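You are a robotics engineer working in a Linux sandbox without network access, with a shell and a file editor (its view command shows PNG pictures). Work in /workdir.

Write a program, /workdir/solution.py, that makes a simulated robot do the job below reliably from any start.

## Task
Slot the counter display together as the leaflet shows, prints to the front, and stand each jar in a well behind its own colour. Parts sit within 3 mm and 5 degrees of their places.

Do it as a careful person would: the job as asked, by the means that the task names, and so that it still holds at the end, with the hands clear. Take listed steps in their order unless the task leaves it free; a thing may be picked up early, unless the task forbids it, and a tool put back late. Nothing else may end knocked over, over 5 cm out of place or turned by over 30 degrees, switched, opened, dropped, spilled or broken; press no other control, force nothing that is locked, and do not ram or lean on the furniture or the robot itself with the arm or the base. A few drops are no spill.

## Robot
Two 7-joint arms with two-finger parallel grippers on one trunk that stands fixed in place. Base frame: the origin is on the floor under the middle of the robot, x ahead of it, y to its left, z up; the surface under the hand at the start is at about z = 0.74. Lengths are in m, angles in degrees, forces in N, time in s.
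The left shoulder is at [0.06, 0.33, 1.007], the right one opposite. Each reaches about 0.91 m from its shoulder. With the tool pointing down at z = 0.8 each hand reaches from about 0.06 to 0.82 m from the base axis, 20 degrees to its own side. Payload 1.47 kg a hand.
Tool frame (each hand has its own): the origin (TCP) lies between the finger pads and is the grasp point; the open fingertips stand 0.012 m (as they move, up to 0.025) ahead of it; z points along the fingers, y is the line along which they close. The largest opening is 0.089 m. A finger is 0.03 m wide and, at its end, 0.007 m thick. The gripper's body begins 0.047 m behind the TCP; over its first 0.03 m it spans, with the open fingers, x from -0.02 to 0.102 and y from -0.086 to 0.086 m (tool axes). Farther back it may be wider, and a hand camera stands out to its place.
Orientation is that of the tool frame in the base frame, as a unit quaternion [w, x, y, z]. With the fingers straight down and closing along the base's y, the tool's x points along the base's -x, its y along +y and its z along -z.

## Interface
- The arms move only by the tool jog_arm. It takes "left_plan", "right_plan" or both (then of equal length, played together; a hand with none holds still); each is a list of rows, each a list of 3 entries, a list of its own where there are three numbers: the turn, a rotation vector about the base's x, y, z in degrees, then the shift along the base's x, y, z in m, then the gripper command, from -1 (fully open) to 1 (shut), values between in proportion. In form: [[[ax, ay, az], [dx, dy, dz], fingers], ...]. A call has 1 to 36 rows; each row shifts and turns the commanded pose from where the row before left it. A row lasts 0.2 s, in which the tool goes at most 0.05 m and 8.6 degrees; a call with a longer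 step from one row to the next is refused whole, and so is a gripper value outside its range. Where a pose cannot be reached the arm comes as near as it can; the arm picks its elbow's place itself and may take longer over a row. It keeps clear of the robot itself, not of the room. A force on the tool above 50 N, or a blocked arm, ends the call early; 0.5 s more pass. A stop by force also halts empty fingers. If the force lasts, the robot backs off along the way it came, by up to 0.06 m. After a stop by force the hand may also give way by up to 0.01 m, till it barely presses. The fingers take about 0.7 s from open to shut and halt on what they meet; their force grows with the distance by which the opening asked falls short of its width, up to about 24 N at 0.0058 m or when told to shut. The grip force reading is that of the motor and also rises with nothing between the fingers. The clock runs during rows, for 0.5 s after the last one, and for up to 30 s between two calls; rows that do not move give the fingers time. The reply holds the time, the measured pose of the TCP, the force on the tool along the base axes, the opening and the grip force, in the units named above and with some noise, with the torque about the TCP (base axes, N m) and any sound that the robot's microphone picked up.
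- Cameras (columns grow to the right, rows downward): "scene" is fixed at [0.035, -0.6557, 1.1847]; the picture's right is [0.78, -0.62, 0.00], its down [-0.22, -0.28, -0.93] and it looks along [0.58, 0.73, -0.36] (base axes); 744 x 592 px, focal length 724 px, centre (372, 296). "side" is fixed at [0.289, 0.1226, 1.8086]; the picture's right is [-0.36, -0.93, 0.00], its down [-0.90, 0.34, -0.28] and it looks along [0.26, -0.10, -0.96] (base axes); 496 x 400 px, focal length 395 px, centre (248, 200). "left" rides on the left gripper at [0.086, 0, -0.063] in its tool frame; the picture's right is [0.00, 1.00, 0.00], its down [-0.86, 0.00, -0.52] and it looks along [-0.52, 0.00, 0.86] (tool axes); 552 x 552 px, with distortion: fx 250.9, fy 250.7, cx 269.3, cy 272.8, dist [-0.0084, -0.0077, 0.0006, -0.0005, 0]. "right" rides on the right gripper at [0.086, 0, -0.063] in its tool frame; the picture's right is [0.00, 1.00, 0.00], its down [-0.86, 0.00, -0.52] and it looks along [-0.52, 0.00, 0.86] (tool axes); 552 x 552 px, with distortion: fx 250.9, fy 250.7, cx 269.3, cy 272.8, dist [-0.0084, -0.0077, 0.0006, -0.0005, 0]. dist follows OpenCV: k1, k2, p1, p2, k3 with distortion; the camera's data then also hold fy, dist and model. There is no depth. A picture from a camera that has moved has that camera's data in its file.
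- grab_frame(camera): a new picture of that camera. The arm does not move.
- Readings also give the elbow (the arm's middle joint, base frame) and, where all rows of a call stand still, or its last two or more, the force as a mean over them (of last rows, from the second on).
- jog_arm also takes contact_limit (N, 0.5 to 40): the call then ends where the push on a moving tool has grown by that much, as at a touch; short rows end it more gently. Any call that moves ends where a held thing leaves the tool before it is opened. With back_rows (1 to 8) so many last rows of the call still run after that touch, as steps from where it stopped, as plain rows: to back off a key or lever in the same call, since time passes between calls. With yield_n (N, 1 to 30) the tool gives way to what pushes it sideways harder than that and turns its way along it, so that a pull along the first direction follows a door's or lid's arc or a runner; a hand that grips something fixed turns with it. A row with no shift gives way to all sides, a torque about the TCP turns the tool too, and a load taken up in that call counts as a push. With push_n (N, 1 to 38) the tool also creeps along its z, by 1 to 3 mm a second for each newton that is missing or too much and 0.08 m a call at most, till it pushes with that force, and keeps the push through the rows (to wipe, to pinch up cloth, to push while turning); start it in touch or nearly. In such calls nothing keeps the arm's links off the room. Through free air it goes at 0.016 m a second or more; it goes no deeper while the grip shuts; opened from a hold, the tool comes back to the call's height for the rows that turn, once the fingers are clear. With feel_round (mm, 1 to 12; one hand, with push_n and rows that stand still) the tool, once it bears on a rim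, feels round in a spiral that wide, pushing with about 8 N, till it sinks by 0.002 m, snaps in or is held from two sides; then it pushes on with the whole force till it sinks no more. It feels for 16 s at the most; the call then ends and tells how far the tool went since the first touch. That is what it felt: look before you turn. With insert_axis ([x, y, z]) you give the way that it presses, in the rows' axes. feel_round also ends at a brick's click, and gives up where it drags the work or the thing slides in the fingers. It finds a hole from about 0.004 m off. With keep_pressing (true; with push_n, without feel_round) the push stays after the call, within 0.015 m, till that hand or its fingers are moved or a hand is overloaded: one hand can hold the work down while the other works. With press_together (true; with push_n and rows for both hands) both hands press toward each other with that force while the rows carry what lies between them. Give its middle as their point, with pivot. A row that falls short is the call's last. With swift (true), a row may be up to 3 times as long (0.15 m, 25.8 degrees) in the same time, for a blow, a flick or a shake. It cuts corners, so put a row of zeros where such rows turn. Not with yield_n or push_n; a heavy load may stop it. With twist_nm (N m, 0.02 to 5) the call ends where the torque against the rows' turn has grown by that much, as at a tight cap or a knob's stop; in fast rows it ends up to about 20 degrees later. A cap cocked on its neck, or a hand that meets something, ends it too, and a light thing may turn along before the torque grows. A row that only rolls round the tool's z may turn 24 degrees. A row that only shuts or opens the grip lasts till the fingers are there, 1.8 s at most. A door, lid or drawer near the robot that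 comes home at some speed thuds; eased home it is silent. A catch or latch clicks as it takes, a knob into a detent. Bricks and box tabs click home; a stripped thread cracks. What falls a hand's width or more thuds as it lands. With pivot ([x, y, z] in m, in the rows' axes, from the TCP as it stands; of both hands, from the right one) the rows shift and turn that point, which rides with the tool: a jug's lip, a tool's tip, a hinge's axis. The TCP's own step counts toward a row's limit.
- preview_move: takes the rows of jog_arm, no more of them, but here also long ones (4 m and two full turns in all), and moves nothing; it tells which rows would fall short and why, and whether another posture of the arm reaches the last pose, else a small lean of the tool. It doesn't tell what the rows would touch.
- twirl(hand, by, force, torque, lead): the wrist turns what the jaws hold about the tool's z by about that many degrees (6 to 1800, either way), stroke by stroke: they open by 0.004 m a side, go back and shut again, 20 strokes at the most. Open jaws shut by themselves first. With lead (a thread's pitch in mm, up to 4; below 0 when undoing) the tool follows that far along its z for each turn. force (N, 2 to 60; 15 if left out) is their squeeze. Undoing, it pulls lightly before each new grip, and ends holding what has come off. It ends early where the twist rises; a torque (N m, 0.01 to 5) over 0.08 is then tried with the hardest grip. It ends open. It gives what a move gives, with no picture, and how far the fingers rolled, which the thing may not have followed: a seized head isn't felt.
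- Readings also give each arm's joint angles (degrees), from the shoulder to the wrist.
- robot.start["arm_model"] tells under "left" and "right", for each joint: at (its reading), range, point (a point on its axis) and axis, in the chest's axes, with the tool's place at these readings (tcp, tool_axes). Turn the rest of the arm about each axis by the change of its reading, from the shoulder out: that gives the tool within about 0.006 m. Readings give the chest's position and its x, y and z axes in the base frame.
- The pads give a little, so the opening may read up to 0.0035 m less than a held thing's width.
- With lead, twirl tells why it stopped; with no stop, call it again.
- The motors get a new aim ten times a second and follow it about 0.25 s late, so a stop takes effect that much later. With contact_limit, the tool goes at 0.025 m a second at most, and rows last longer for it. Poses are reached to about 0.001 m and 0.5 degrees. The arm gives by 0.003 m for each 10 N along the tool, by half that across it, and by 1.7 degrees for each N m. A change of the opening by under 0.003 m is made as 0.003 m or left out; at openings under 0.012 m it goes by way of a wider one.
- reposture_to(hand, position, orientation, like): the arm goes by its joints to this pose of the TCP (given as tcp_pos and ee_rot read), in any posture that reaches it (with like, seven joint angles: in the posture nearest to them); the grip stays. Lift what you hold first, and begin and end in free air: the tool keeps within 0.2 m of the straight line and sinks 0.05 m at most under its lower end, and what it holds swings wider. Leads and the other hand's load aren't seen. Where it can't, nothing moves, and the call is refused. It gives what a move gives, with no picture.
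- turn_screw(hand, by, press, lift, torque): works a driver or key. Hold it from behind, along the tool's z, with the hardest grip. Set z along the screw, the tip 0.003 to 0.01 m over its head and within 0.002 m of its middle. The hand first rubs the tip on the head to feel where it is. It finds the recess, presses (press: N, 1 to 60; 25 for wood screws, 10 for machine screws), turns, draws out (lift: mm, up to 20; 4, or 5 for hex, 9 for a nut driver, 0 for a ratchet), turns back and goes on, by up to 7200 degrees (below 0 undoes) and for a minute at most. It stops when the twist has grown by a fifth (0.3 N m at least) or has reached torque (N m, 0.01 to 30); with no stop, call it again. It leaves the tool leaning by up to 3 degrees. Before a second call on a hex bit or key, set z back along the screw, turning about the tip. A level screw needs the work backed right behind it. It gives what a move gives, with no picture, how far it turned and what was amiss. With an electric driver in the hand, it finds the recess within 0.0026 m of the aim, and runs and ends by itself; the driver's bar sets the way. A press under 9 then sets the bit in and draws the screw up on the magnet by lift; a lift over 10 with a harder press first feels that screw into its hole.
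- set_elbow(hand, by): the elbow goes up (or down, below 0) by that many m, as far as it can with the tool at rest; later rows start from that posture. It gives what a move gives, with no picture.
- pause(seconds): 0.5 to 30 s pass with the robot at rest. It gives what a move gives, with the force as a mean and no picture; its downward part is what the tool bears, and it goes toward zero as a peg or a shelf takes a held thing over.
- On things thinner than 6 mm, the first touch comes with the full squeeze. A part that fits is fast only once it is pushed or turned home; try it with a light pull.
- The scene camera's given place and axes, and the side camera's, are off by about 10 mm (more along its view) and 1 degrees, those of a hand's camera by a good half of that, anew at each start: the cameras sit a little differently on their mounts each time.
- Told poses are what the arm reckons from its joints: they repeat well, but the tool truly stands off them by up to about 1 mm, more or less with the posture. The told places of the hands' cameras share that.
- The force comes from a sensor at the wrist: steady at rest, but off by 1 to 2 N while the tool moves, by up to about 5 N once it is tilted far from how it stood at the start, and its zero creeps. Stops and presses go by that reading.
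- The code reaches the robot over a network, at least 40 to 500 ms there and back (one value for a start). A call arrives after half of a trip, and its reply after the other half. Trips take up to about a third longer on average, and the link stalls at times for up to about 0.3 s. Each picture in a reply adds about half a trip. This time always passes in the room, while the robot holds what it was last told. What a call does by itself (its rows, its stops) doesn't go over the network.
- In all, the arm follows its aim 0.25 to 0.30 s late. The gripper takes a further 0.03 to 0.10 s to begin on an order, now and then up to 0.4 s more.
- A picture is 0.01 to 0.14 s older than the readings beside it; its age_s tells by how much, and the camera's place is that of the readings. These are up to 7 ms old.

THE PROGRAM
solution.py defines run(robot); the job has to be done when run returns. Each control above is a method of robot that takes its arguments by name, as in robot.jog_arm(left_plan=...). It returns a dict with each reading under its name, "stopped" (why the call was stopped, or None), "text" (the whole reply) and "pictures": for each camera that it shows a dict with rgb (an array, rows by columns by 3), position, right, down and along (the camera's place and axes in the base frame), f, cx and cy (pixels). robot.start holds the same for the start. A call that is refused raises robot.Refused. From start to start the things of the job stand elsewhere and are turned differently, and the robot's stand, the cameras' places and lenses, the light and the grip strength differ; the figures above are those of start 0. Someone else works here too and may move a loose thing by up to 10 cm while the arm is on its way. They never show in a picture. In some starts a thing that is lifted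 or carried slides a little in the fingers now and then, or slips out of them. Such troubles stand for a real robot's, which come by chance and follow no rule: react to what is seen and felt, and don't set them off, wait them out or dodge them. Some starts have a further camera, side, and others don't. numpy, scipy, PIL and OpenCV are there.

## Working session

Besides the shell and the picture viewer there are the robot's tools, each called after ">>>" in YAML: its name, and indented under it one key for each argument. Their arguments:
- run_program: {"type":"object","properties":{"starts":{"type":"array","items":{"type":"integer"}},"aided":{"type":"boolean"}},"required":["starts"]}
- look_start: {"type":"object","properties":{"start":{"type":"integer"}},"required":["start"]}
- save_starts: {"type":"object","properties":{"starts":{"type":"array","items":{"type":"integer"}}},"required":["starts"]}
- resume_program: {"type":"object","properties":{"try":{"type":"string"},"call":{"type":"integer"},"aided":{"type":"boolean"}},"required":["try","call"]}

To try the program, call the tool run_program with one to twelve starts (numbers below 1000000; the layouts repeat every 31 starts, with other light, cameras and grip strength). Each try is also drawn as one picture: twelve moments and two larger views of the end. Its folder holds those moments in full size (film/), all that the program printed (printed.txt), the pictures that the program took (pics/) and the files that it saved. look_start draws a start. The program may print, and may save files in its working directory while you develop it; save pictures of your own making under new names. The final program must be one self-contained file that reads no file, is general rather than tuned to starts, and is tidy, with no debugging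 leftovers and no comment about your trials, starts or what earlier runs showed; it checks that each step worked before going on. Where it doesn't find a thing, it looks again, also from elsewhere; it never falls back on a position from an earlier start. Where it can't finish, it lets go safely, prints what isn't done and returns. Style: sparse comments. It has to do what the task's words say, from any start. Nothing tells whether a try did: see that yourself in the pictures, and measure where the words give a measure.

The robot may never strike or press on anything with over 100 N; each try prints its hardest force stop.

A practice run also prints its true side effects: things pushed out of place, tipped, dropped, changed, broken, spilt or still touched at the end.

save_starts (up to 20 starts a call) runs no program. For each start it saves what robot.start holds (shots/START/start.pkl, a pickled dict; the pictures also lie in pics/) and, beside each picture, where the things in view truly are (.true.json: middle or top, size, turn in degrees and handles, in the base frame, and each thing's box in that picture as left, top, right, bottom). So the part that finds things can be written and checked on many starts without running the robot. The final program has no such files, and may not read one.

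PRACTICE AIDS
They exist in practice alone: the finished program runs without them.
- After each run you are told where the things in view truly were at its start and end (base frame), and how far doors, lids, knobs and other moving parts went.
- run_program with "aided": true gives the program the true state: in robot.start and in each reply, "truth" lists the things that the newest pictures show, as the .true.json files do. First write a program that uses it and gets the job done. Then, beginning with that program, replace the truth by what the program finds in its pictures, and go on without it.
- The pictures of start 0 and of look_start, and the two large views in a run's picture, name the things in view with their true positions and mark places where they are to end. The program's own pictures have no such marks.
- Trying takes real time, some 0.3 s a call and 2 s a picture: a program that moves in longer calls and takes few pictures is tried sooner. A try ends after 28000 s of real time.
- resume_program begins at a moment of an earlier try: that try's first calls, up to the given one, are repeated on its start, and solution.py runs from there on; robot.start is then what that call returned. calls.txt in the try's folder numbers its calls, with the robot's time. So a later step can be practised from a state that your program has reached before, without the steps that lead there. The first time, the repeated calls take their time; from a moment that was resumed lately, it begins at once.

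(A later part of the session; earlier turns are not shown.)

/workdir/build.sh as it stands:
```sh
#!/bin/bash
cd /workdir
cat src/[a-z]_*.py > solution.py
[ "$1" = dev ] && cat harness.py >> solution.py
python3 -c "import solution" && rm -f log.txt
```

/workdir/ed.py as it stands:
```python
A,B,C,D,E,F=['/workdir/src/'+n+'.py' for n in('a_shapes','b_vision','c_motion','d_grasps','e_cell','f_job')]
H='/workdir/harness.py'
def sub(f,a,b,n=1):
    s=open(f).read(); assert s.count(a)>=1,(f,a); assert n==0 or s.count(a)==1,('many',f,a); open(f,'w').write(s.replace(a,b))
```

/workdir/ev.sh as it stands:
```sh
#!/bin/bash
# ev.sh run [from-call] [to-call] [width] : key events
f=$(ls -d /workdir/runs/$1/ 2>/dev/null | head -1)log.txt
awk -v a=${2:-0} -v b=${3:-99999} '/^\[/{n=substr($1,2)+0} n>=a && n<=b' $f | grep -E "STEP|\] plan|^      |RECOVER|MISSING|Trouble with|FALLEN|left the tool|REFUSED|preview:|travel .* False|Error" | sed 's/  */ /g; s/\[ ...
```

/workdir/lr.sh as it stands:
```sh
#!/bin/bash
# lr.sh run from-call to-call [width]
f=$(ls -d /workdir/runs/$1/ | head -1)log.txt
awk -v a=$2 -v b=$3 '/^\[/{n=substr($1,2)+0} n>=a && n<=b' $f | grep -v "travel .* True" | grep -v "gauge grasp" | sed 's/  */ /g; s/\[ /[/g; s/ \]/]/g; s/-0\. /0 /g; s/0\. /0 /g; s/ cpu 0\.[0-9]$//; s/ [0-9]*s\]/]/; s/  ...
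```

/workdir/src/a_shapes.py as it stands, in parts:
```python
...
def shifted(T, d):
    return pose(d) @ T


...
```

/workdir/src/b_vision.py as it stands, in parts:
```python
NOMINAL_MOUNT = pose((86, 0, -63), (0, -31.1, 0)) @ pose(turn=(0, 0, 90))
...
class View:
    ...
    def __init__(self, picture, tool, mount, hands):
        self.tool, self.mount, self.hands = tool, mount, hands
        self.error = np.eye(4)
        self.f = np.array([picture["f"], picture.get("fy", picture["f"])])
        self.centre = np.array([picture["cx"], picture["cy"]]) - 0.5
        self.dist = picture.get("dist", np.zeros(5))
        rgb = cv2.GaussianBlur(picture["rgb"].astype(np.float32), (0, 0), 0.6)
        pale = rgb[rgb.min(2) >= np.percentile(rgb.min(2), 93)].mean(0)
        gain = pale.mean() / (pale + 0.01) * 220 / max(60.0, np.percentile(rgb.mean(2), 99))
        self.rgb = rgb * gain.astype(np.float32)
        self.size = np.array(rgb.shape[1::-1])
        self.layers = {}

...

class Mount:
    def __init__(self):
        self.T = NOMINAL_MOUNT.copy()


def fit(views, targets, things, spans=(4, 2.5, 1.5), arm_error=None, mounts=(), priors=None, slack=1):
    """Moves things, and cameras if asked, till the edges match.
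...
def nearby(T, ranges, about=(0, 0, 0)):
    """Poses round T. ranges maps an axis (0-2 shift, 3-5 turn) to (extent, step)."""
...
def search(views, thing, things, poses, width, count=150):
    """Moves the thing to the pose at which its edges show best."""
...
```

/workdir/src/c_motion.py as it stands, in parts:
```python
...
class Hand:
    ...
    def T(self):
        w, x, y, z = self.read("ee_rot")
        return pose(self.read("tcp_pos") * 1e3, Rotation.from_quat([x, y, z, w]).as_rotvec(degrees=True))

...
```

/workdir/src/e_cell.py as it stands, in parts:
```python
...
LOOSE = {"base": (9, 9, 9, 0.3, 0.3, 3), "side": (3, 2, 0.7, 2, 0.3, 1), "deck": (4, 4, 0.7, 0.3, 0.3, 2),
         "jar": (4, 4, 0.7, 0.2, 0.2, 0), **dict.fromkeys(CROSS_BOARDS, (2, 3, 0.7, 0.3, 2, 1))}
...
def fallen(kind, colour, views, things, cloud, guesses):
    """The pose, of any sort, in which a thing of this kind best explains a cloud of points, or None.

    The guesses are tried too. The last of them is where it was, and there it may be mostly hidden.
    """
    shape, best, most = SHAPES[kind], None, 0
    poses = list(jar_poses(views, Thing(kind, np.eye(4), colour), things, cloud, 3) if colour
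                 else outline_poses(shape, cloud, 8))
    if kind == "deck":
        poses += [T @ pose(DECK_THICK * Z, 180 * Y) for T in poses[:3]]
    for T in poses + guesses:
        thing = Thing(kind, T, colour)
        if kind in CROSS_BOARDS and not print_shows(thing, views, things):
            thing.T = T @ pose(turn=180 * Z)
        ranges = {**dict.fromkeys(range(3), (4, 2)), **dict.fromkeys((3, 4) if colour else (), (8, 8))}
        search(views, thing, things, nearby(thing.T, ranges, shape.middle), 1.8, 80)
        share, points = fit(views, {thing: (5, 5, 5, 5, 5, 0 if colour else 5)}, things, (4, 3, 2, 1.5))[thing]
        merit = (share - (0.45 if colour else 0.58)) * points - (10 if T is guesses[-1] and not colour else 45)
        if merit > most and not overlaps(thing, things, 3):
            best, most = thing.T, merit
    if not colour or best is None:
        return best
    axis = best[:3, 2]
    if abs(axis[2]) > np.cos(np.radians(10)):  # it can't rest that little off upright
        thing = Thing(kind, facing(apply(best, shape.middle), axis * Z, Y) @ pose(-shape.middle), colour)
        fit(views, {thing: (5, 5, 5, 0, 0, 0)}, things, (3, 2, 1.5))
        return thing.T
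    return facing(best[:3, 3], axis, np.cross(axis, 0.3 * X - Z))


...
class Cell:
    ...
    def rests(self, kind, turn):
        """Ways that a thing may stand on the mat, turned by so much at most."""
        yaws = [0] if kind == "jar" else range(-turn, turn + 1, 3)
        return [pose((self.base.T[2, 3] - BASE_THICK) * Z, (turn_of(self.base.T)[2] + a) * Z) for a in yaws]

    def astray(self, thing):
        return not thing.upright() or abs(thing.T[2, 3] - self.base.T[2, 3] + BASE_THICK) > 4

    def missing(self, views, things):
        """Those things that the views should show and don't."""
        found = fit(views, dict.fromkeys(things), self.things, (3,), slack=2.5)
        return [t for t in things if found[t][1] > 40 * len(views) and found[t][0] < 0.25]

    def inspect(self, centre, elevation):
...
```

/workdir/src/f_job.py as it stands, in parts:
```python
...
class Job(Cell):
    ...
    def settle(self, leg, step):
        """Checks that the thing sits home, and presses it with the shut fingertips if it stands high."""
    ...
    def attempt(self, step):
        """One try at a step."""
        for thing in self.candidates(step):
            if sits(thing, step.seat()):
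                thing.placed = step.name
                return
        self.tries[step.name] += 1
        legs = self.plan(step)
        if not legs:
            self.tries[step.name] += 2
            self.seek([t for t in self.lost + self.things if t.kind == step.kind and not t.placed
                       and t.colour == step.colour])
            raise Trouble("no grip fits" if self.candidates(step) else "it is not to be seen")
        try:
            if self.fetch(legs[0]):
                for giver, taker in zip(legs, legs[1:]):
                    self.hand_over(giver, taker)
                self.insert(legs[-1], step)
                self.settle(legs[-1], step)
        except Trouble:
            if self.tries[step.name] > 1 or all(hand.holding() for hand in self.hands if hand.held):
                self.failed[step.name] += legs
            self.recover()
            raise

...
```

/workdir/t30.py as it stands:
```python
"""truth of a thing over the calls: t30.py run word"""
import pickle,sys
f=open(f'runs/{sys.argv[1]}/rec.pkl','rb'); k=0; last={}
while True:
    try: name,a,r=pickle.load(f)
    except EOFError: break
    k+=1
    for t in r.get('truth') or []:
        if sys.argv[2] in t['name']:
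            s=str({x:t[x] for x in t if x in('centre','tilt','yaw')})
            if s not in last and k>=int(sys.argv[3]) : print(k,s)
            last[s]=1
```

```bash
cd /workdir; cat > e25.py <<'EOF'
from ed import *
sub(E,'''        found = fit(views, dict.fromkeys(things), self.things, (3,), slack=2.5)
        return [t for t in things if found[t][1] > 40 * len(views) and found[t][0] < 0.25]
''','''        found, gone = fit(views, dict.fromkeys(things), self.things, (3,), slack=2.5), []
        for thing in (t for t in things if found[t][1] > 40 * len(views) and found[t][0] < 0.25):
            before = thing.T
            search(views, thing, self.things, nearby(before, dict.fromkeys(range(3), (3, 1))), 2)
            gone += [thing] * int(fit(views, {thing: None}, self.things, (3,), slack=2.5)[thing][0] < 0.65)
            thing.T = before
        return gone
''')
sub(E,'''                    thing.T = T
                    self.things.append(thing)
''','''                    thing.T = T
                    if thing.colour and not self.astray(thing):
                        thing.T = shifted(rests[0], T[:3, 3] * (1, 1, 0))
                        fit(views, {thing: LOOSE["jar"]}, self.things, (3, 2, 1.5))
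                    self.things.append(thing)
''')
sub(B,'''        gain = pale.mean() / (pale + 0.01) * 220 / max(60.0, np.percentile(rgb.mean(2), 99))
''','''        mount.casts.append((pale + 0.01) / (pale.mean() + 0.01))
        gain = 220 / max(60.0, np.percentile(rgb.mean(2), 99)) / np.median(mount.casts, 0)
''')
sub(B,'''class Mount:
    def __init__(self):
        self.T = NOMINAL_MOUNT.copy()
''','''class Mount:
    """How a camera sits on its hand, and the colour casts of its pictures so far."""

    def __init__(self):
        self.T, self.casts = NOMINAL_MOUNT.copy(), []
''')
sub(F,'''                self.settle(legs[-1], step)
        except''','''                self.settle(legs[-1], step)
            elif self.tries[step.name] > 2:
                self.failed[step.name] += legs
        except''')
EOF
python3 e25.py; grep -n "def shifted" -A4 src/a_shapes.py; grep -n "def facing" -A8 src/a_shapes.py; grep -n "def upright" -A4 src/a_shapes.py; grep -n "failed" src/d_grasps.py
```

```text
41:def shifted(T, d):
42-    return pose(d) @ T
43-
44-
45-def turn_of(R):
59:def facing(p, z, y):
60-    """The frame at p with this z, and its y as near to the given one as can be."""
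61-    T = pose(p)
62-    T[:3, 2] = unit(np.array(z, float))
63-    T[:3, 0] = unit(np.cross(y, T[:3, 2]))
64-    T[:3, 1] = np.cross(T[:3, 2], T[:3, 0])
65-    return T
66-
67-
246:    def upright(self):
247-        return self.T[2, 2] > np.cos(np.radians(6))
226:def doubted(grip, hand, failed):
227:    alike = [gap(leg.grip.tool, grip.tool)[1] < 20 for leg in failed if leg.hand is hand]
231:def direct_plan(hands, choices, seat, failed):
235:        grip, (thing, room) = doubted(grip, hand, failed), choices[0]
314:def relay_plan(hands, thing, room, seat, failed, base):
319:        for grip in (doubted(grip, hand, failed) for grip in holds(thing.kind) + hooks(thing.kind)):
```

```bash
cd /workdir; cat > e26.py <<'EOF'
from ed import *
sub(E,'''            gone += [thing] * int(fit(views, {thing: None}, self.things, (3,), slack=2.5)[thing][0] < 0.65)
''','''            if fit(views, {thing: None}, self.things, (3,), slack=2.5)[thing][0] < 0.65:
                gone.append(thing)
''')
EOF
python3 e26.py; cat cfg.json; ./build.sh dev; python3 lint.py; awk 'length>120' src/*.py | wc -l
```

```text
{}
unused local _inject job 2130
unused arg _legs a
0
```

>>> run_program:
  starts: [163,164,176,177,178,179,180,181]
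  aided: true

```text
start 163: the program ran to its end; ended at 2335 s after 1518 calls; force stops 0; side effects: display front on the floor; picture: runs/032_start163/film.png
truly, at the start (base frame, m): stepped side board middle [0.673, -0.107, 0.816], turned -90.0 degrees; stepped side board middle [0.673, -0.155, 0.816], turned -90.0 degrees; jar deck middle [0.478, 0.328, 0.756], turned -88.0 degrees; jar deck middle [0.517, 0.065, 0.756], turned -90.0 degrees; low front board middle [0.585, 0.35, 0.771], turned -90.0 degrees; riser board middle [0.696, 0.35, 0.793], turned -90.0 degrees; tall back board middle [0.752, 0.35, 0.831], turned -90.0 degrees; header sign middle [0.64, 0.35, 0.794], turned -90.0 degrees; pine bath salts jar middle [0.73, -0.22, 0.777], turned -104.0 degrees; lemon bath salts jar middle [0.59, -0.3, 0.777], turned -77.0 degrees; rose bath salts jar middle [0.52, -0.14, 0.777], turned -100.0 degrees; lake bath salts jar middle [0.73, -0.3, 0.777], turned -73.0 degrees; pine bath salts jar middle [0.59, -0.22, 0.777], turned -96.0 degrees; lemon bath salts jar middle [0.66, -0.3, 0.777], turned -69.0 degrees; rose bath salts jar middle [0.66, -0.22, 0.777], turned -92.0 degrees; lake bath salts jar middle [0.52, -0.26, 0.777], turned -115.0 degrees
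truly, at the end (base frame, m): stepped side board middle [0.671, 0.175, 0.822], turned -90.0 degrees; stepped side board middle [0.669, -0.045, 0.822], turned -90.0 degrees; jar deck middle [0.631, 0.065, 0.806], turned -90.0 degrees; jar deck middle [0.705, 0.066, 0.851], turned -91.0 degrees; low front board middle [0.332, -0.442, 0.002], turned -18.0 degrees; riser board middle [0.672, 0.065, 0.813], turned -90.0 degrees; tall back board middle [0.738, 0.065, 0.852], turned -90.0 degrees; header sign middle [0.64, 0.35, 0.794], turned -90.0 degrees; pine bath salts jar middle [0.73, -0.22, 0.777], turned -104.0 degrees; lemon bath salts jar middle [0.59, -0.3, 0.777], turned -77.0 degrees; rose bath salts jar middle [0.52, -0.14, 0.777], turned -100.0 degrees; lake bath salts jar middle [0.73, -0.3, 0.777], turned -73.0 degrees; pine bath salts jar middle [0.59, -0.22, 0.777], turned -96.0 degrees; lemon bath salts jar middle [0.66, -0.3, 0.777], turned -69.0 degrees; rose bath salts jar middle [0.66, -0.22, 0.777], turned -92.0 degrees; lake bath salts jar middle [0.52, -0.26, 0.777], turned -115.0 degrees
R378:idngi; relay2; R441:tinwtip; done 6 real 3056

start 164: the program ran to its end; ended at 1113 s after 635 calls; force stops 0; side effects: none; picture: runs/032_start164/film.png
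truly, at the start (base frame, m): stepped side board middle [0.673, -0.157, 0.816], turned -90.0 degrees; stepped side board middle [0.673, -0.205, 0.816], turned -90.0 degrees; jar deck middle [0.517, 0.3, 0.756], turned -90.0 degrees; jar deck middle [0.517, 0.015, 0.756], turned -90.0 degrees; low front board middle [0.585, 0.3, 0.771], turned -90.0 degrees; riser board middle [0.696, 0.3, 0.793], turned -90.0 degrees; tall back board middle [0.752, 0.3, 0.831], turned -90.0 degrees; header sign middle [0.64, 0.3, 0.794], turned -90.0 degrees; pine bath salts jar middle [0.738, -0.251, 0.777], turned -127.0 degrees; lemon bath salts jar middle [0.59, -0.35, 0.777], turned -77.0 degrees; rose bath salts jar middle [0.52, -0.19, 0.777], turned -100.0 degrees; lake bath salts jar middle [0.743, -0.34, 0.777], turned -40.0 degrees; pine bath salts jar middle [0.59, -0.27, 0.777], turned -96.0 degrees; lemon bath salts jar middle [0.66, -0.35, 0.777], turned -69.0 degrees; rose bath salts jar middle [0.66, -0.27, 0.777], turned -92.0 degrees; lake bath salts jar middle [0.52, -0.31, 0.777], turned -115.0 degrees
truly, at the end (base frame, m): stepped side board middle [0.67, 0.125, 0.822], turned -90.0 degrees; stepped side board middle [0.671, -0.095, 0.822], turned -90.0 degrees; jar deck middle [0.706, 0.015, 0.851], turned 90.0 degrees; jar deck middle [0.632, 0.015, 0.806], turned -90.0 degrees; low front board middle [0.599, 0.015, 0.791], turned -90.0 degrees; riser board middle [0.673, 0.015, 0.813], turned -90.0 degrees; tall back board middle [0.739, 0.015, 0.851], turned -90.0 degrees; header sign middle [0.739, 0.014, 0.951], turned -90.0 degrees; pine bath salts jar middle [0.633, 0.093, 0.831], turned -83.0 degrees; lemon bath salts jar middle [0.632,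 0.041, 0.831], turned -119.0 degrees; rose bath salts jar middle [0.705, -0.01, 0.876], turned -34.0 degrees; lake bath salts jar middle [0.705, -0.063, 0.876], turned 0.0 degrees; pine bath salts jar middle [0.705, 0.094, 0.876], turned -36.0 degrees; lemon bath salts jar middle [0.706, 0.042, 0.876], turned -100.0 degrees; rose bath salts jar middle [0.632, -0.011, 0.831], turned -78.0 degrees; lake bath salts jar middle [0.633, -0.063, 0.831], turned -100.0 degrees
done 16 real 1773

start 176: the program ran to its end; ended at 1178 s after 596 calls; force stops 0; side effects: none; picture: runs/032_start176/film.png
truly, at the start (base frame, m): stepped side board middle [0.623, -0.157, 0.816], turned -90.0 degrees; stepped side board middle [0.623, -0.205, 0.816], turned -90.0 degrees; jar deck middle [0.467, 0.3, 0.756], turned -90.0 degrees; jar deck middle [0.467, 0.015, 0.756], turned -90.0 degrees; low front board middle [0.535, 0.3, 0.771], turned -90.0 degrees; riser board middle [0.646, 0.3, 0.793], turned -90.0 degrees; tall back board middle [0.702, 0.3, 0.831], turned -90.0 degrees; header sign middle [0.59, 0.3, 0.794], turned -90.0 degrees; pine bath salts jar middle [0.68, -0.27, 0.777], turned -104.0 degrees; lemon bath salts jar middle [0.54, -0.35, 0.777], turned -77.0 degrees; rose bath salts jar middle [0.47, -0.19, 0.777], turned -100.0 degrees; lake bath salts jar middle [0.699, -0.362, 0.777], turned 42.0 degrees; pine bath salts jar middle [0.54, -0.27, 0.777], turned -96.0 degrees; lemon bath salts jar middle [0.61, -0.35, 0.777], turned -69.0 degrees; rose bath salts jar middle [0.61, -0.27, 0.777], turned -92.0 degrees; lake bath salts jar middle [0.453, -0.329, 0.777], turned -168.0 degrees
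truly, at the end (base frame, m): stepped side board middle [0.621, 0.125, 0.822], turned -90.0 degrees; stepped side board middle [0.62, -0.095, 0.822], turned -90.0 degrees; jar deck middle [0.656, 0.014, 0.851], turned -90.0 degrees; jar deck middle [0.582, 0.015, 0.806], turned -90.0 degrees; low front board middle [0.549, 0.015, 0.791], turned -90.0 degrees; riser board middle [0.622, 0.015, 0.813], turned -90.0 degrees; tall back board middle [0.689, 0.016, 0.851], turned -90.0 degrees; header sign middle [0.689, 0.015, 0.951], turned -90.0 degrees; pine bath salts jar middle [0.657, 0.092, 0.876], turned -59.0 degrees; lemon bath salts jar middle [0.657, 0.041, 0.876], turned 5.0 degrees; rose bath salts jar middle [0.657, -0.011, 0.876], turned -34.0 degrees; lake bath salts jar middle [0.582, -0.063, 0.831], turned 4.0 degrees; pine bath salts jar middle [0.583, 0.093, 0.831], turned -73.0 degrees; lemon bath salts jar middle [0.582, 0.04, 0.831], turned -122.0 degrees; rose bath salts jar middle [0.583, -0.011, 0.831], turned -79.0 degrees; lake bath salts jar middle [0.657, -0.064, 0.876], turned -145.0 degrees
done 16 real 1812

start 177: the program ran to its end; ended at 1186 s after 632 calls; force stops 0; side effects: none; picture: runs/032_start177/film.png
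truly, at the start (base frame, m): stepped side board middle [0.573, -0.007, 0.816], turned -90.0 degrees; stepped side board middle [0.573, -0.055, 0.816], turned -90.0 degrees; jar deck middle [0.417, 0.45, 0.756], turned -90.0 degrees; jar deck middle [0.417, 0.165, 0.756], turned -90.0 degrees; low front board middle [0.485, 0.45, 0.771], turned -90.0 degrees; riser board middle [0.596, 0.45, 0.793], turned -90.0 degrees; tall back board middle [0.652, 0.45, 0.831], turned -90.0 degrees; header sign middle [0.54, 0.45, 0.794], turned -90.0 degrees; pine bath salts jar middle [0.63, -0.12, 0.777], turned -104.0 degrees; lemon bath salts jar middle [0.49, -0.2, 0.777], turned -77.0 degrees; rose bath salts jar middle [0.42, -0.04, 0.777], turned -100.0 degrees; lake bath salts jar middle [0.622, -0.189, 0.777], turned 121.0 degrees; pine bath salts jar middle [0.49, -0.12, 0.777], turned -96.0 degrees; lemon bath salts jar middle [0.56, -0.2, 0.777], turned -69.0 degrees; rose bath salts jar middle [0.563, -0.105, 0.777], turned -138.0 degrees; lake bath salts jar middle [0.42, -0.16, 0.777], turned -115.0 degrees
truly, at the end (base frame, m): stepped side board middle [0.571, 0.275, 0.822], turned -90.0 degrees; stepped side board middle [0.571, 0.055, 0.822], turned -90.0 degrees; jar deck middle [0.606, 0.165, 0.851], turned -90.0 degrees; jar deck middle [0.532, 0.165, 0.806], turned -90.0 degrees; low front board middle [0.5, 0.166, 0.791], turned -90.0 degrees; riser board middle [0.572, 0.165, 0.813], turned -90.0 degrees; tall back board middle [0.639, 0.165, 0.851], turned -90.0 degrees; header sign middle [0.638, 0.165, 0.951], turned -90.0 degrees; pine bath salts jar middle [0.533, 0.243, 0.831], turned -87.0 degrees; lemon bath salts jar middle [0.607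, 0.192, 0.876], turned -70.0 degrees; rose bath salts jar middle [0.533, 0.139, 0.831], turned -99.0 degrees; lake bath salts jar middle [0.533, 0.087, 0.831], turned 135.0 degrees; pine bath salts jar middle [0.607, 0.243, 0.876], turned -97.0 degrees; lemon bath salts jar middle [0.533, 0.191, 0.831], turned -61.0 degrees; rose bath salts jar middle [0.607, 0.139, 0.876], turned -128.0 degrees; lake bath salts jar middle [0.606, 0.088, 0.876], turned -108.0 degrees
R524:tlhwsoiw; done 16 real 1851

start 178: the program ran to its end; ended at 1268 s after 732 calls; force stops 0; side effects: none; picture: runs/032_start178/film.png
truly, at the start (base frame, m): stepped side board middle [0.673, -0.107, 0.816], turned -90.0 degrees; stepped side board middle [0.673, -0.155, 0.816], turned -90.0 degrees; jar deck middle [0.517, 0.35, 0.756], turned -90.0 degrees; jar deck middle [0.517, 0.065, 0.756], turned -90.0 degrees; low front board middle [0.585, 0.35, 0.771], turned -90.0 degrees; riser board middle [0.696, 0.35, 0.793], turned -90.0 degrees; tall back board middle [0.752, 0.35, 0.831], turned -90.0 degrees; header sign middle [0.64, 0.35, 0.794], turned -90.0 degrees; pine bath salts jar middle [0.73, -0.22, 0.777], turned -104.0 degrees; lemon bath salts jar middle [0.59, -0.3, 0.777], turned -77.0 degrees; rose bath salts jar middle [0.52, -0.14, 0.777], turned -100.0 degrees; lake bath salts jar middle [0.735, -0.313, 0.777], turned 152.0 degrees; pine bath salts jar middle [0.581, -0.229, 0.777], turned -108.0 degrees; lemon bath salts jar middle [0.66, -0.3, 0.777], turned -69.0 degrees; rose bath salts jar middle [0.66, -0.22, 0.777], turned -92.0 degrees; lake bath salts jar middle [0.52, -0.26, 0.777], turned -115.0 degrees
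truly, at the end (base frame, m): stepped side board middle [0.67, 0.175, 0.822], turned -90.0 degrees; stepped side board middle [0.67, -0.045, 0.822], turned -90.0 degrees; jar deck middle [0.632, 0.066, 0.806], turned -90.0 degrees; jar deck middle [0.706, 0.065, 0.851], turned 90.0 degrees; low front board middle [0.599, 0.065, 0.791], turned -90.0 degrees; riser board middle [0.672, 0.065, 0.813], turned -90.0 degrees; tall back board middle [0.738, 0.065, 0.851], turned -90.0 degrees; header sign middle [0.738, 0.065, 0.951], turned -90.0 degrees; pine bath salts jar middle [0.634, 0.145, 0.831], turned -72.0 degrees; lemon bath salts jar middle [0.705, 0.092, 0.876], turned -1.0 degrees; rose bath salts jar middle [0.705, 0.039, 0.876], turned 164.0 degrees; lake bath salts jar middle [0.706, -0.012, 0.876], turned 177.0 degrees; pine bath salts jar middle [0.705, 0.144, 0.876], turned -32.0 degrees; lemon bath salts jar middle [0.632, 0.092, 0.831], turned -18.0 degrees; rose bath salts jar middle [0.633, 0.04, 0.831], turned -79.0 degrees; lake bath salts jar middle [0.632, -0.012, 0.831], turned -99.0 degrees
R179:tlhwsoiw; R330:idnl; R492:tlhwsoiw; done 16 real 1949

start 179: the program ran to its end; ended at 1079 s after 606 calls; force stops 0; side effects: none; picture: runs/032_start179/film.png
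truly, at the start (base frame, m): stepped side board middle [0.623, -0.107, 0.816], turned -90.0 degrees; stepped side board middle [0.623, -0.155, 0.816], turned -90.0 degrees; jar deck middle [0.467, 0.35, 0.756], turned -90.0 degrees; jar deck middle [0.469, 0.021, 0.756], turned 92.0 degrees; low front board middle [0.535, 0.35, 0.771], turned -90.0 degrees; riser board middle [0.646, 0.35, 0.793], turned -90.0 degrees; tall back board middle [0.702, 0.35, 0.831], turned -90.0 degrees; header sign middle [0.59, 0.35, 0.794], turned -90.0 degrees; pine bath salts jar middle [0.68, -0.22, 0.777], turned -104.0 degrees; lemon bath salts jar middle [0.54, -0.3, 0.777], turned -77.0 degrees; rose bath salts jar middle [0.453, -0.171, 0.777], turned 113.0 degrees; lake bath salts jar middle [0.671, -0.309, 0.777], turned -23.0 degrees; pine bath salts jar middle [0.54, -0.22, 0.777], turned -96.0 degrees; lemon bath salts jar middle [0.61, -0.3, 0.777], turned -69.0 degrees; rose bath salts jar middle [0.61, -0.22, 0.777], turned -92.0 degrees; lake bath salts jar middle [0.453, -0.277, 0.777], turned 51.0 degrees
truly, at the end (base frame, m): stepped side board middle [0.62, 0.175, 0.822], turned -90.0 degrees; stepped side board middle [0.621, -0.045, 0.822], turned -90.0 degrees; jar deck middle [0.655, 0.065, 0.851], turned -90.0 degrees; jar deck middle [0.582, 0.065, 0.806], turned 90.0 degrees; low front board middle [0.55, 0.066, 0.791], turned -90.0 degrees; riser board middle [0.622, 0.065, 0.813], turned -90.0 degrees; tall back board middle [0.688, 0.065, 0.851], turned -90.0 degrees; header sign middle [0.688, 0.065, 0.951], turned -90.0 degrees; pine bath salts jar middle [0.583, 0.143, 0.831], turned -52.0 degrees; lemon bath salts jar middle [0.583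, 0.092, 0.831], turned -63.0 degrees; rose bath salts jar middle [0.583, 0.039, 0.831], turned 115.0 degrees; lake bath salts jar middle [0.656, -0.013, 0.876], turned -1.0 degrees; pine bath salts jar middle [0.656, 0.142, 0.876], turned -36.0 degrees; lemon bath salts jar middle [0.656, 0.091, 0.876], turned -18.0 degrees; rose bath salts jar middle [0.656, 0.038, 0.876], turned -38.0 degrees; lake bath salts jar middle [0.582, -0.013, 0.831], turned 64.0 degrees
done 16 real 1745

start 180: the program ran to its end; ended at 1143 s after 656 calls; force stops 0; side effects: none; picture: runs/032_start180/film.png
truly, at the start (base frame, m): stepped side board middle [0.573, -0.107, 0.816], turned -90.0 degrees; stepped side board middle [0.573, -0.155, 0.816], turned -90.0 degrees; jar deck middle [0.425, 0.418, 0.756], turned 98.0 degrees; jar deck middle [0.407, 0.117, 0.756], turned -102.0 degrees; low front board middle [0.485, 0.35, 0.771], turned -90.0 degrees; riser board middle [0.596, 0.35, 0.793], turned -90.0 degrees; tall back board middle [0.652, 0.35, 0.831], turned -90.0 degrees; header sign middle [0.54, 0.35, 0.794], turned -90.0 degrees; pine bath salts jar middle [0.63, -0.22, 0.777], turned -104.0 degrees; lemon bath salts jar middle [0.479, -0.28, 0.777], turned -168.0 degrees; rose bath salts jar middle [0.42, -0.14, 0.777], turned -100.0 degrees; lake bath salts jar middle [0.63, -0.3, 0.777], turned -73.0 degrees; pine bath salts jar middle [0.49, -0.22, 0.777], turned -96.0 degrees; lemon bath salts jar middle [0.56, -0.3, 0.777], turned -69.0 degrees; rose bath salts jar middle [0.56, -0.22, 0.777], turned -92.0 degrees; lake bath salts jar middle [0.42, -0.26, 0.777], turned -115.0 degrees
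truly, at the end (base frame, m): stepped side board middle [0.57, 0.175, 0.822], turned -90.0 degrees; stepped side board middle [0.571, -0.045, 0.822], turned -90.0 degrees; jar deck middle [0.606, 0.066, 0.851], turned 90.0 degrees; jar deck middle [0.532, 0.065, 0.806], turned -90.0 degrees; low front board middle [0.499, 0.065, 0.791], turned -90.0 degrees; riser board middle [0.573, 0.065, 0.813], turned -90.0 degrees; tall back board middle [0.639, 0.065, 0.851], turned -90.0 degrees; header sign middle [0.638, 0.065, 0.951], turned -90.0 degrees; pine bath salts jar middle [0.607, 0.144, 0.876], turned -61.0 degrees; lemon bath salts jar middle [0.532, 0.091, 0.831], turned -150.0 degrees; rose bath salts jar middle [0.606, 0.04, 0.876], turned -92.0 degrees; lake bath salts jar middle [0.606, -0.012, 0.876], turned -54.0 degrees; pine bath salts jar middle [0.533, 0.143, 0.831], turned -27.0 degrees; lemon bath salts jar middle [0.607, 0.091, 0.876], turned -2.0 degrees; rose bath salts jar middle [0.531, 0.039, 0.831], turned -79.0 degrees; lake bath salts jar middle [0.532, -0.013, 0.831], turned -100.0 degrees
R423:idnl; R519:trhwsoiw; done 16 real 1812

start 181: the program ran to its end; ended at 1288 s after 604 calls; force stops 0; side effects: none; picture: runs/032_start181/film.png
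truly, at the start (base frame, m): stepped side board middle [0.573, -0.157, 0.816], turned -90.0 degrees; stepped side board middle [0.573, -0.205, 0.816], turned -90.0 degrees; jar deck middle [0.417, 0.3, 0.756], turned -90.0 degrees; jar deck middle [0.41, -0.024, 0.756], turned 95.0 degrees; low front board middle [0.485, 0.3, 0.771], turned -90.0 degrees; riser board middle [0.596, 0.3, 0.793], turned -90.0 degrees; tall back board middle [0.652, 0.3, 0.831], turned -90.0 degrees; header sign middle [0.54, 0.3, 0.794], turned -90.0 degrees; pine bath salts jar middle [0.616, -0.27, 0.777], turned -154.0 degrees; lemon bath salts jar middle [0.49, -0.35, 0.777], turned -77.0 degrees; rose bath salts jar middle [0.417, -0.215, 0.777], turned 26.0 degrees; lake bath salts jar middle [0.63, -0.35, 0.777], turned -73.0 degrees; pine bath salts jar middle [0.49, -0.27, 0.777], turned -96.0 degrees; lemon bath salts jar middle [0.56, -0.35, 0.777], turned -69.0 degrees; rose bath salts jar middle [0.56, -0.27, 0.777], turned -92.0 degrees; lake bath salts jar middle [0.433, -0.315, 0.777], turned 179.0 degrees
truly, at the end (base frame, m): stepped side board middle [0.57, 0.125, 0.822], turned -90.0 degrees; stepped side board middle [0.57, -0.095, 0.822], turned -90.0 degrees; jar deck middle [0.606, 0.015, 0.851], turned -90.0 degrees; jar deck middle [0.532, 0.015, 0.806], turned 90.0 degrees; low front board middle [0.499, 0.015, 0.791], turned -90.0 degrees; riser board middle [0.572, 0.015, 0.813], turned -90.0 degrees; tall back board middle [0.638, 0.015, 0.851], turned -90.0 degrees; header sign middle [0.638, 0.015, 0.951], turned -90.0 degrees; pine bath salts jar middle [0.532, 0.093, 0.831], turned -131.0 degrees; lemon bath salts jar middle [0.531, 0.041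, 0.831], turned -145.0 degrees; rose bath salts jar middle [0.605, -0.011, 0.876], turned 92.0 degrees; lake bath salts jar middle [0.532, -0.064, 0.831], turned -3.0 degrees; pine bath salts jar middle [0.605, 0.094, 0.876], turned -36.0 degrees; lemon bath salts jar middle [0.607, 0.041, 0.876], turned 29.0 degrees; rose bath salts jar middle [0.532, -0.01, 0.831], turned -79.0 degrees; lake bath salts jar middle [0.606, -0.063, 0.876], turned -161.0 degrees
done 16 real 1975
```

```bash
cd /workdir; ./ev.sh 032_start163 280 480 220
```

```text
[288] STEP 6 front board
[288] plan thing [584. 403.1 749.8 0 0.1 -0.]
 left c7.4 w5 tip [0 21. 37.] z [0 0 -1.] y [-1. 0 -0.] take w36 [0 0 0.] put h11.2 [0 0 0.]
[378] RECOVER Trouble('it does not go in')
[409] FALLEN front [604.3 349.2 768.3] tilt 80 true [([604, 349, 768], 81)]
[409] Trouble with the front board: it does not go in.
[409] STEP 6 front board
[409] plan thing [582.6 349.3 764.7 0.1 80.7 -0.1]
 left c6.3 w44 tip [2.9 -115.2 22.] z [1. 0.3 0.] y [0 0 1.] take w66 [0 0 0.] meet [656.1 -94.5 842.2 37.4 37. -113.]
 right c5.9 w5 tip [0 0 37.] z [0 0 -1.] y [1. 0 0.] take w36 [0 0 0.] put h11.2 [0 0 0.]
[441] REFUSED reposture_to it found no way there; nothing moved
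[441] travel right False
[441] RECOVER Trouble('there is no way to its place')
[442] travel right False
[443] travel right False
[468] FALLEN front NONE true [([332, -442, 2], 90)]
```

View /workdir/runs/032_start163/film.png

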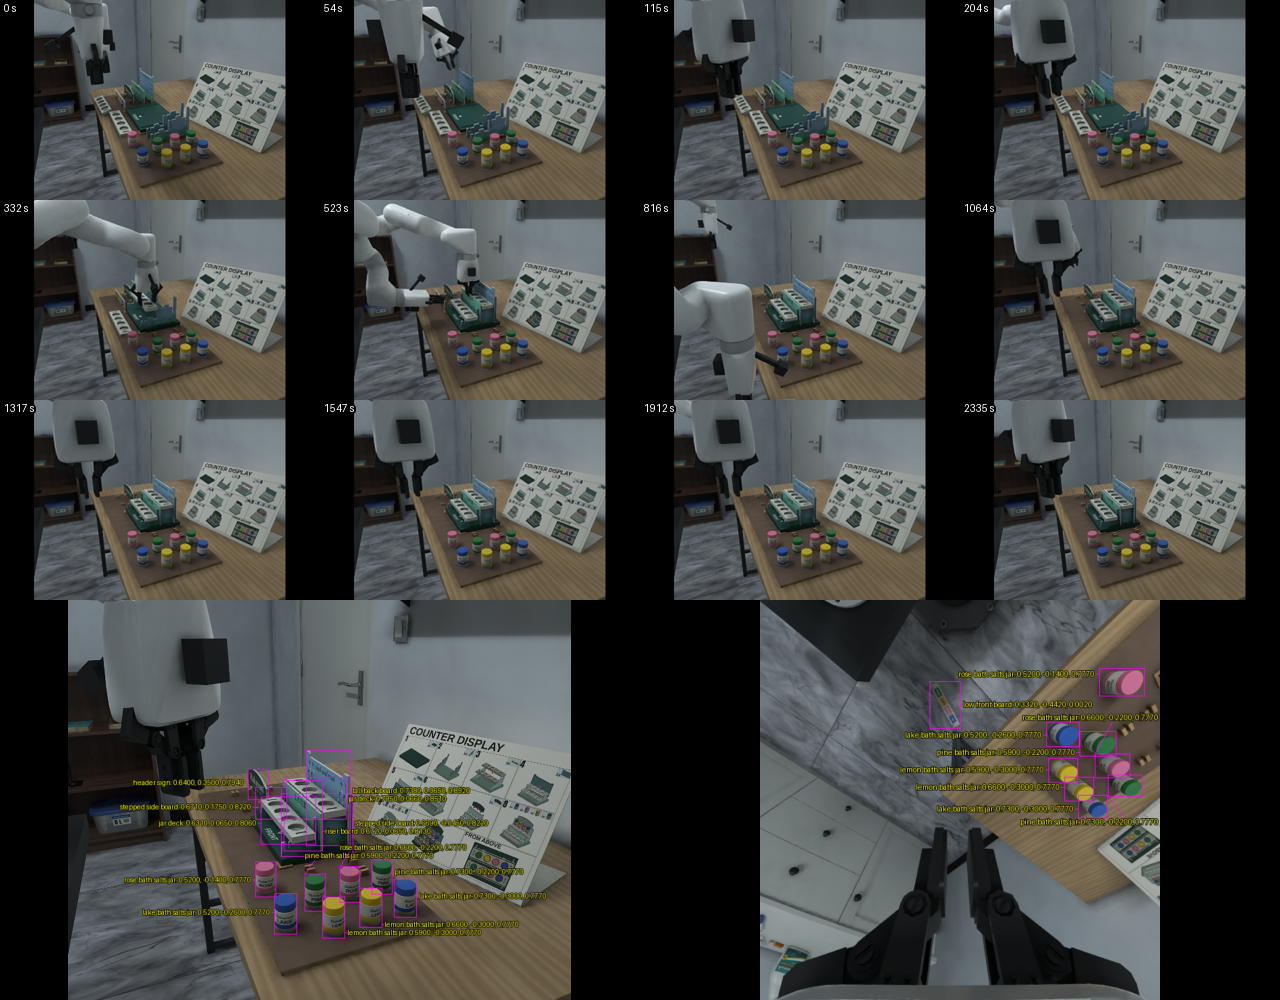

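```bash
cd /workdir; ./lr.sh 032_start163 288 322 230; echo; python3 t30.py 032_start163 "front" 280 | head -50
```

```text
[288] fit [287, 288] riser 0.47/304 [0.3 -0.9 1.8 -0.3 -0.1 0.2]
[288] fit [287, 288] riser 0.99/284 [1. -0.4 0.4 0 -0.7 0.]
[288] misfit 1.4 0.2 0.2 [1.3 -0.2 0 0.1 -1. -0.1]
[288] STEP 6 front board real 960
[288] misfit 15.1 336.5 -19.8 [-15.5 336.4 -20.2 0 -0.1 0.1]
[288] plan thing [584. 403.1 749.8 0 0.1 -0.]
 left c7.4 w5 tip [0 21. 37.] z [0 0 -1.] y [-1. 0 -0.] take w36 [0 0 0.] put h11.2 [0 0 0.]
[290] jog r n23 [369. -408.8 1090.6] F [-0.1 -0.4 0.] w13.3 J7 165 
[292] jog l n26 [583.3 422.9 839.8] F [-0.2 -0.6 -0.4] w12.9 J7 -88 
[293] jog l n2 [583.8 422.7 839.3] F [-0.1 0.1 0.1] w36.0 J7 -88 
[294] fit [294] front 0.72/57 [0.5 0 0 0 -0.6 0.]
[295] jog l n10 c6 [585. 424.4 811.3] F [-0.1 -0.3 -0.2] w36.0 J7 -87 
[296] fit [296] front 0.60/106 [0.9 0 0.1 0 -0.6 0.]
[297] jog l n2 [585.1 424.5 811.4] F [0 -0.2 0.] w4.9 J7 -87 
[298] jog l n10 c15 [585.1 424.4 859.4] F [0 -0.3 -0.6] w4.9 J7 -89 
[300] jog l n25 [598. 87.7 909.6] F [-0.2 -0.4 -0.3] w4.9 J7 -52 
[302] jog r n23 [441.1 65.3 821.3] F [-0.3 -0.7 -0.1] w13.3 J7 157 
[302] post eye [-202.8 -1.5 148.3]
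[304] fit [303, 304] front 0.65/321 [-0.7 0.8 -0.7 0.3 0 -0.1]
[304] fit [303, 304] front 0.66/320 [-1.3 1.7 0.3 0.3 0 -0.1]
[305] jog l n1 c5 [599.5 88.4 910.5] F [-0.3 -0.4 -0.6] w4.9 J7 -53 
[306] jog l n21 c5 [599.7 88.9 853.6] F [0.1 -0.3 -0.3] w4.9 J7 -51 
[308] fit [307, 308] front 0.64/408 [0.1 0.3 0 0.1 0 0.]
[308] fit [307, 308] front 0.64/408 [-1.2 -1. 2.5 1. 0 -0.]
[309] jog l n11 c5 [600.3 88.1 843.3] F [-0.8 0.8 2.5] w5.3 J7 -50 
[311] fit [310, 311] front 0.67/410 [-0.1 -0.1 0.2 -0.3 0.1 -0.2]
[311] fit [310, 311] front 0.67/410 [-1.3 2.6 2.8 0.7 0.1 -0.2]
[311] misfit 0.9 0.5 13.7 [0.5 -0.5 12. -0.8 -0.2 0.2]
[312] jog l n3 [599.8 88.2 850.2] F [-0.1 -0.5 -0.8] w4.9 J7 -50 
[314] fit [313, 314] front 0.68/405 [0 -0.4 0.1 -0.3 0 0.1]
[314] fit [313, 314] front 0.68/405 [-1.3 1.6 1. -0.3 0.1 -0.1]
[315] jog l n12 c5 [600.5 87.8 843.6] F [-0.6 1.2 2.8] w4.9 J7 -50 
[317] fit [316, 317] deck 0.74/163 [0 -0.6 0 0 0 0.]; front 0.67/406 [0.3 0 0.1 -0.4 0 0.]
[317] fit [316, 317] deck 0.74/163 [0 -0.6 0 0 0 0.]; front 0.67/408 [-1.1 2.8 2.8 0.6 0 -0.1]
[317] misfit 1.1 0.5 13.8 [0.4 0 12.1 -0.8 0 -0.3]
[318] jog l n3 [600.9 87.7 849.5] F [-0.2 -0.2 -0.6] w4.9 J7 -50 
[320] fit [319, 320] front 0.69/404 [-0.3 -0.2 0 0 0 -0.]
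[320] fit [319, 320] front 0.69/404 [-1.3 1.9 1. 0 0.1 -0.1]
[321] jog l n12 c5 [600.8 88. 843.5] F [-0.3 0.9 2.8] w5.3 J7 -49 

298 {'centre': [0.585, 0.35, 0.819], 'yaw': -90.0, 'tilt': 0}
300 {'centre': [0.598, 0.014, 0.869], 'yaw': -90.0, 'tilt': 1}
302 {'centre': [0.598, 0.015, 0.868], 'yaw': -90.0, 'tilt': 1}
303 {'centre': [0.598, 0.015, 0.869], 'yaw': -90.0, 'tilt': 1}
305 {'centre': [0.599, 0.014, 0.87], 'yaw': -90.0, 'tilt': 0}
306 {'centre': [0.599, 0.015, 0.813], 'yaw': -90.0, 'tilt': 0}
309 {'centre': [0.6, 0.013, 0.804], 'yaw': -90.0, 'tilt': 1}
311 {'centre': [0.6, 0.014, 0.804], 'yaw': -90.0, 'tilt': 1}
312 {'centre': [0.6, 0.014, 0.81], 'yaw': -90.0, 'tilt': 0}
327 {'centre': [0.599, 0.013, 0.804], 'yaw': -90.0, 'tilt': 1}
330 {'centre': [0.599, 0.014, 0.809], 'yaw': -90.0, 'tilt': 0}
332 {'centre': [0.599, 0.014, 0.81], 'yaw': -90.0, 'tilt': 0}
336 {'centre': [0.599, 0.013, 0.809], 'yaw': -90.0, 'tilt': 1}
338 {'centre': [0.6, 0.013, 0.809], 'yaw': -90.0, 'tilt': 1}
339 {'centre': [0.601, 0.012, 0.804], 'yaw': -90.0, 'tilt': 1}
342 {'centre': [0.6, 0.012, 0.81], 'yaw': -90.0, 'tilt': 0}
345 {'centre': [0.599, 0.014, 0.804], 'yaw': -90.0, 'tilt': 1}
348 {'centre': [0.599, 0.015, 0.809], 'yaw': -90.0, 'tilt': 0}
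351 {'centre': [0.599, 0.013, 0.804], 'yaw': -91.0, 'tilt': 1}
354 {'centre': [0.598, 0.014, 0.809], 'yaw': -90.0, 'tilt': 0}
357 {'centre': [0.6, 0.013, 0.804], 'yaw': -91.0, 'tilt': 1}
360 {'centre': [0.599, 0.013, 0.81], 'yaw': -90.0, 'tilt': 0}
366 {'centre': [0.599, 0.015, 0.809], 'yaw': -90.0, 'tilt': 1}
369 {'centre': [0.6, 0.011, 0.804], 'yaw': -90.0, 'tilt': 1}
372 {'centre': [0.599, 0.012, 0.809], 'yaw': -90.0, 'tilt': 0}
378 {'centre': [0.6, 0.013, 0.81], 'yaw': -90.0, 'tilt': 0}
382 {'centre': [0.584, 0.351, 0.804], 'yaw': -90.0, 'tilt': 5}
383 {'centre': [0.585, 0.349, 0.785], 'yaw': -90.0, 'tilt': 4}
384 {'centre': [0.587, 0.349, 0.785], 'yaw': -90.0, 'tilt': 9}
385 {'centre': [0.604, 0.349, 0.768], 'yaw': -90.0, 'tilt': 81}
420 {'centre': [0.598, 0.341, 0.831], 'yaw': -90.0, 'tilt': 81}
421 {'centre': [0.598, 0.341, 0.83], 'yaw': -90.0, 'tilt': 81}
422 {'centre': [0.574, -0.111, 0.9], 'yaw': 152.0, 'tilt': 44}
423 {'centre': [0.65, -0.112, 0.852], 'yaw': 152.0, 'tilt': 44}
424 {'centre': [0.65, -0.111, 0.852], 'yaw': 152.0, 'tilt': 44}
426 {'centre': [0.65, -0.112, 0.851], 'yaw': 152.0, 'tilt': 44}
433 {'centre': [0.649, -0.112, 0.851], 'yaw': 152.0, 'tilt': 44}
434 {'centre': [0.649, -0.112, 0.851], 'yaw': 151.0, 'tilt': 44}
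438 {'centre': [0.649, -0.112, 0.852], 'yaw': 151.0, 'tilt': 44}
439 {'centre': [0.65, -0.112, 0.852], 'yaw': 151.0, 'tilt': 44}
440 {'centre': [0.37, -0.409, 1.051], 'yaw': 161.0, 'tilt': 0}
443 {'centre': [0.369, -0.41, 0.979], 'yaw': 161.0, 'tilt': 0}
444 {'centre': [0.37, -0.41, 0.907], 'yaw': 161.0, 'tilt': 0}
445 {'centre': [0.37, -0.41, 0.834], 'yaw': 161.0, 'tilt': 0}
446 {'centre': [0.37, -0.41, 0.763], 'yaw': 161.0, 'tilt': 0}
447 {'centre': [0.37, -0.41, 0.761], 'yaw': 161.0, 'tilt': 1}
448 {'centre': [0.332, -0.442, 0.002], 'yaw': -18.0, 'tilt': 90}
```

```bash
cd /workdir; ./lr.sh 032_start163 436 449 200; grep -A22 "survey" runs/032_start163/log.txt | head -24 | cut -c1-150;  grep " fit " runs/032_start163/log.txt | head -1 | sed 's/  */ /g' | cut -c1-1500; ls runs/032_start163/fit*.pkl | sort -V | head -3;  grep " fit " runs/031_start163/log.txt | head -1 | sed 's/  */ /g' | cut -c1-600
```

```text
[437] jog l n16 [369.5 410.7 1089.2] F [-0.3 0.2 -0.3] w13.3 J7 -18 
[437] hand_over cpu 2.8
[438] set r n0 [642.5 -137.4 880.9] F [0.2 -0.4 0.] w4.9 J7 4 
[440] jog r n28 [371. -409.1 1090.9] F [0 -0.7 -0.5] w4.9 J7 -10 
[441] REFUSED reposture_to it found no way there; nothing moved
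[441] travel right False
[441] RECOVER Trouble('there is no way to its place')
[442] set r n0 [371. -409.2 1090.7] F [0.1 -0.8 -0.5] w4.9 J7 -4 
[442] travel right False
[443] set r n0 [371. -409.1 1090.9] F [-0.1 -0.9 -0.5] w4.9 J7 -4 
[443] travel right False
[444] jog r n36 c5 [370.6 -409.6 1018.4] F [-0.1 -0.9 -0.4] w4.9 J7 -9 
[445] jog r n36 c5 [371. -409.5 946.6] F [-0.1 -1. -0.5] w4.9 J7 -9 
[446] jog r n36 c5 [371.1 -409.7 874.1] F [0 -0.9 -0.1] w4.9 J7 -8 
[447] jog r n36 c5 [370.9 -409.2 802.8] F [0 -1. -0.1] w4.9 J7 -5 
[448] jog r n1 c5 [371.3 -409.5 801.3] F [-0.3 -1.2 1.6] w4.9 J7 -5 
[449] jog r n2 [370.8 -409.3 800.8] F [0.1 -1. 0.] w12.9 J7 -5 heard: thud, thud
[110 213s] survey ['lake', 'pine', 'lemon', 'rose'] [ 0.7 -0.3  5.   0.2  0.2  0.1] [-1.6 -1.5  0.7 -0.1  0.1  0. ]
[110 213s]    base  [669.1  66.3 769.    0.1   0.2  -0. ]
[110 213s]    back  [751.  351.3 749.    0.1   0.    0. ]
[110 213s]    header  [639.7 351.4 748.9  -0.2  -0.1  -0.2]
[110 213s]    riser  [695.  351.3 749.4   0.1   0.    0. ]
[110 213s]    front  [584.  403.1 749.8   0.    0.1  -0. ]
[110 213s]    side  [ 671.6 -105.5  749.4    0.     0.    -0.1]
[110 213s]    side  [ 671.6 -153.5  749.2   -0.     0.    -0.1]
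[110 213s]    deck  [515.8  66.4 749.6   0.1   0.3  -0. ]
[110 213s]    jar pine [ 588.5 -218.3  748.9   -0.1    0.1    0.1]
[110 213s]    jar pine [ 728.8 -218.7  747.8    0.     0.2    0.1]
[110 213s]    jar lemon [ 588.6 -298.1  748.5    0.1    0.2    0.1]
[110 213s]    jar lemon [ 658.5 -298.4  748.4   -0.     0.1    0.1]
[110 213s]    jar rose [ 658.2 -218.   748.6   -0.1    0.2    0.1]
[110 213s]    jar rose [ 518.7 -137.9  748.8   -0.2    0.1    0.1]
[110 213s]    jar lake [ 518.6 -258.1  748.8   -0.     0.2    0.1]
[110 213s]    jar lake [ 728.3 -298.5  748.4   -0.     0.1    0.1]
[110 213s]    deck  [480.  328.9 749.7  -0.2 -17.2   2.1]
[110 213s] STEP 0 left side board real 415
[110 213s]    misfit 2.5 281.9 -5.5 [   2.6 -281.8   -5.4   -0.    -0.1   -0.1] at [ 671.6 -105.5  749.4    0.     0.    -0.1]
[110 213s]    misfit 2.5 329.9 -5.7 [   2.6 -329.8   -5.5   -0.1   -0.1   -0. ] at [ 671.6 -153.5  749.2   -0.     0.    -0.1]
[110 213s] plan thing [ 671.6 -105.5  749.4    0.     0.    -0.1]
      left c3.8 w5 tip [25.  0. 72.] z [ 0.4  0.  -0.9] y [0. 1. 0.] take w36 [0. 0. 0.] put h0.0 [0. 0. 0.] cpu 0.9
[88 156s] fit [11, 17, 20, 23, 29, 32, 38, 41, 47, 53, 56, 59, 62, 68, 71, 77, 80, 86] base 0.98/6180 [ 1. -0.7 1.3 0.1 -0. -0.1]; back 0.75/1942 [-0.5 -0.1 -0.2 -0.2 0.5 0.8]; header 0.82/1299 [-0.8 0.9 -0.5 0. 0.3 0. ]; riser 0.82/2118 [-0.3 0.7 -0.8 0.6 0.2 0.6]; front 0.61/1547 [-1.1 0.6 0.9 0.1 -0.1 -0. ]; side 0.75/2755 [-0.3 -0.2 -1.4 0.1 0.2 -0.1]; side 0.78/2162 [-0.2 -0.5 0.9 -0. 0.1 -0.2]; deck 0.91/4490 [-0.2 0.8 -0.2 -0. 0.1 0.4]; deck 0.46/2584 [-0.4 1.1 -0.3 0. -1.2 -0.1]; pine 0.73/995 [-0.1 -0. 0.6 -0.1 0. -0. ]; pine 0.79/632 [ 0.1 -0.6 0.6 0. 0.1 -0. ]; lemon 0.71/681 [-0.4 -0.2 0.8 0. 0.1 0. ]; lemon 0.74/669 [-0.5 -0.4 1. -0. 0.1 0. ]; rose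 0.80/804 [ 0.1 -0.8 -0.8 -0.2 0. -0. ]; rose 0.70/1210 [-0.5 0.3 -0.7 -0.2 0.1 0. ]; lake 0.79/859 [-0.2 0.3 0.6 -0. 0.1 -0. ]; lake 0.78/809 [-0. -0.3 -0.3 0. 0.1 -0. ] err [-0.1 0.6 -0.2 -0. 0. 0. ] [ 0.5 -0.3 -0.1 0. -0. 0.1]
runs/032_start163/fit88.pkl
runs/032_start163/fit110.pkl
runs/032_start163/fit114.pkl
[89 155s] fit [11, 18, 21, 24, 30, 33, 39, 42, 48, 54, 57, 60, 63, 69, 72, 78, 81, 87] base 0.98/6188 [ 1.1 -0.8 1.2 0.1 -0. -0.1]; back 0.74/1939 [-0.1 -0.1 -0.2 -0.2 0.4 0.7]; header 0.82/1306 [-0.7 1.1 -0.5 0.1 0.3 -0. ]; riser 0.82/2112 [-0.2 0.9 -0.9 0.6 0.2 0.5]; front 0.84/1854 [-0.8 1. 0.4 0.2 -0.1 -0. ]; side 0.78/2152 [-0.3 -0.5 1.2 -0.1 0.1 -0.1]; side 0.76/2727 [-0.3 -0.3 -0.1 0.1 0.1 -0.1]; deck 0.91/4504 [-0.3 1.1 -0.7 0.1 0. 0.3]; deck 0.45/2582 [-0.4 1.3 -0.2 0.1 -1.1 -0.1]; pine 0.74/1001 [ 0.1 -0.1 0.6 -0.1 0. -0. ]; pine 0.80/633 [ 0.2 -0.7 0.8 0. 0.1 -0. ]; lemon 0.71/687 [
```

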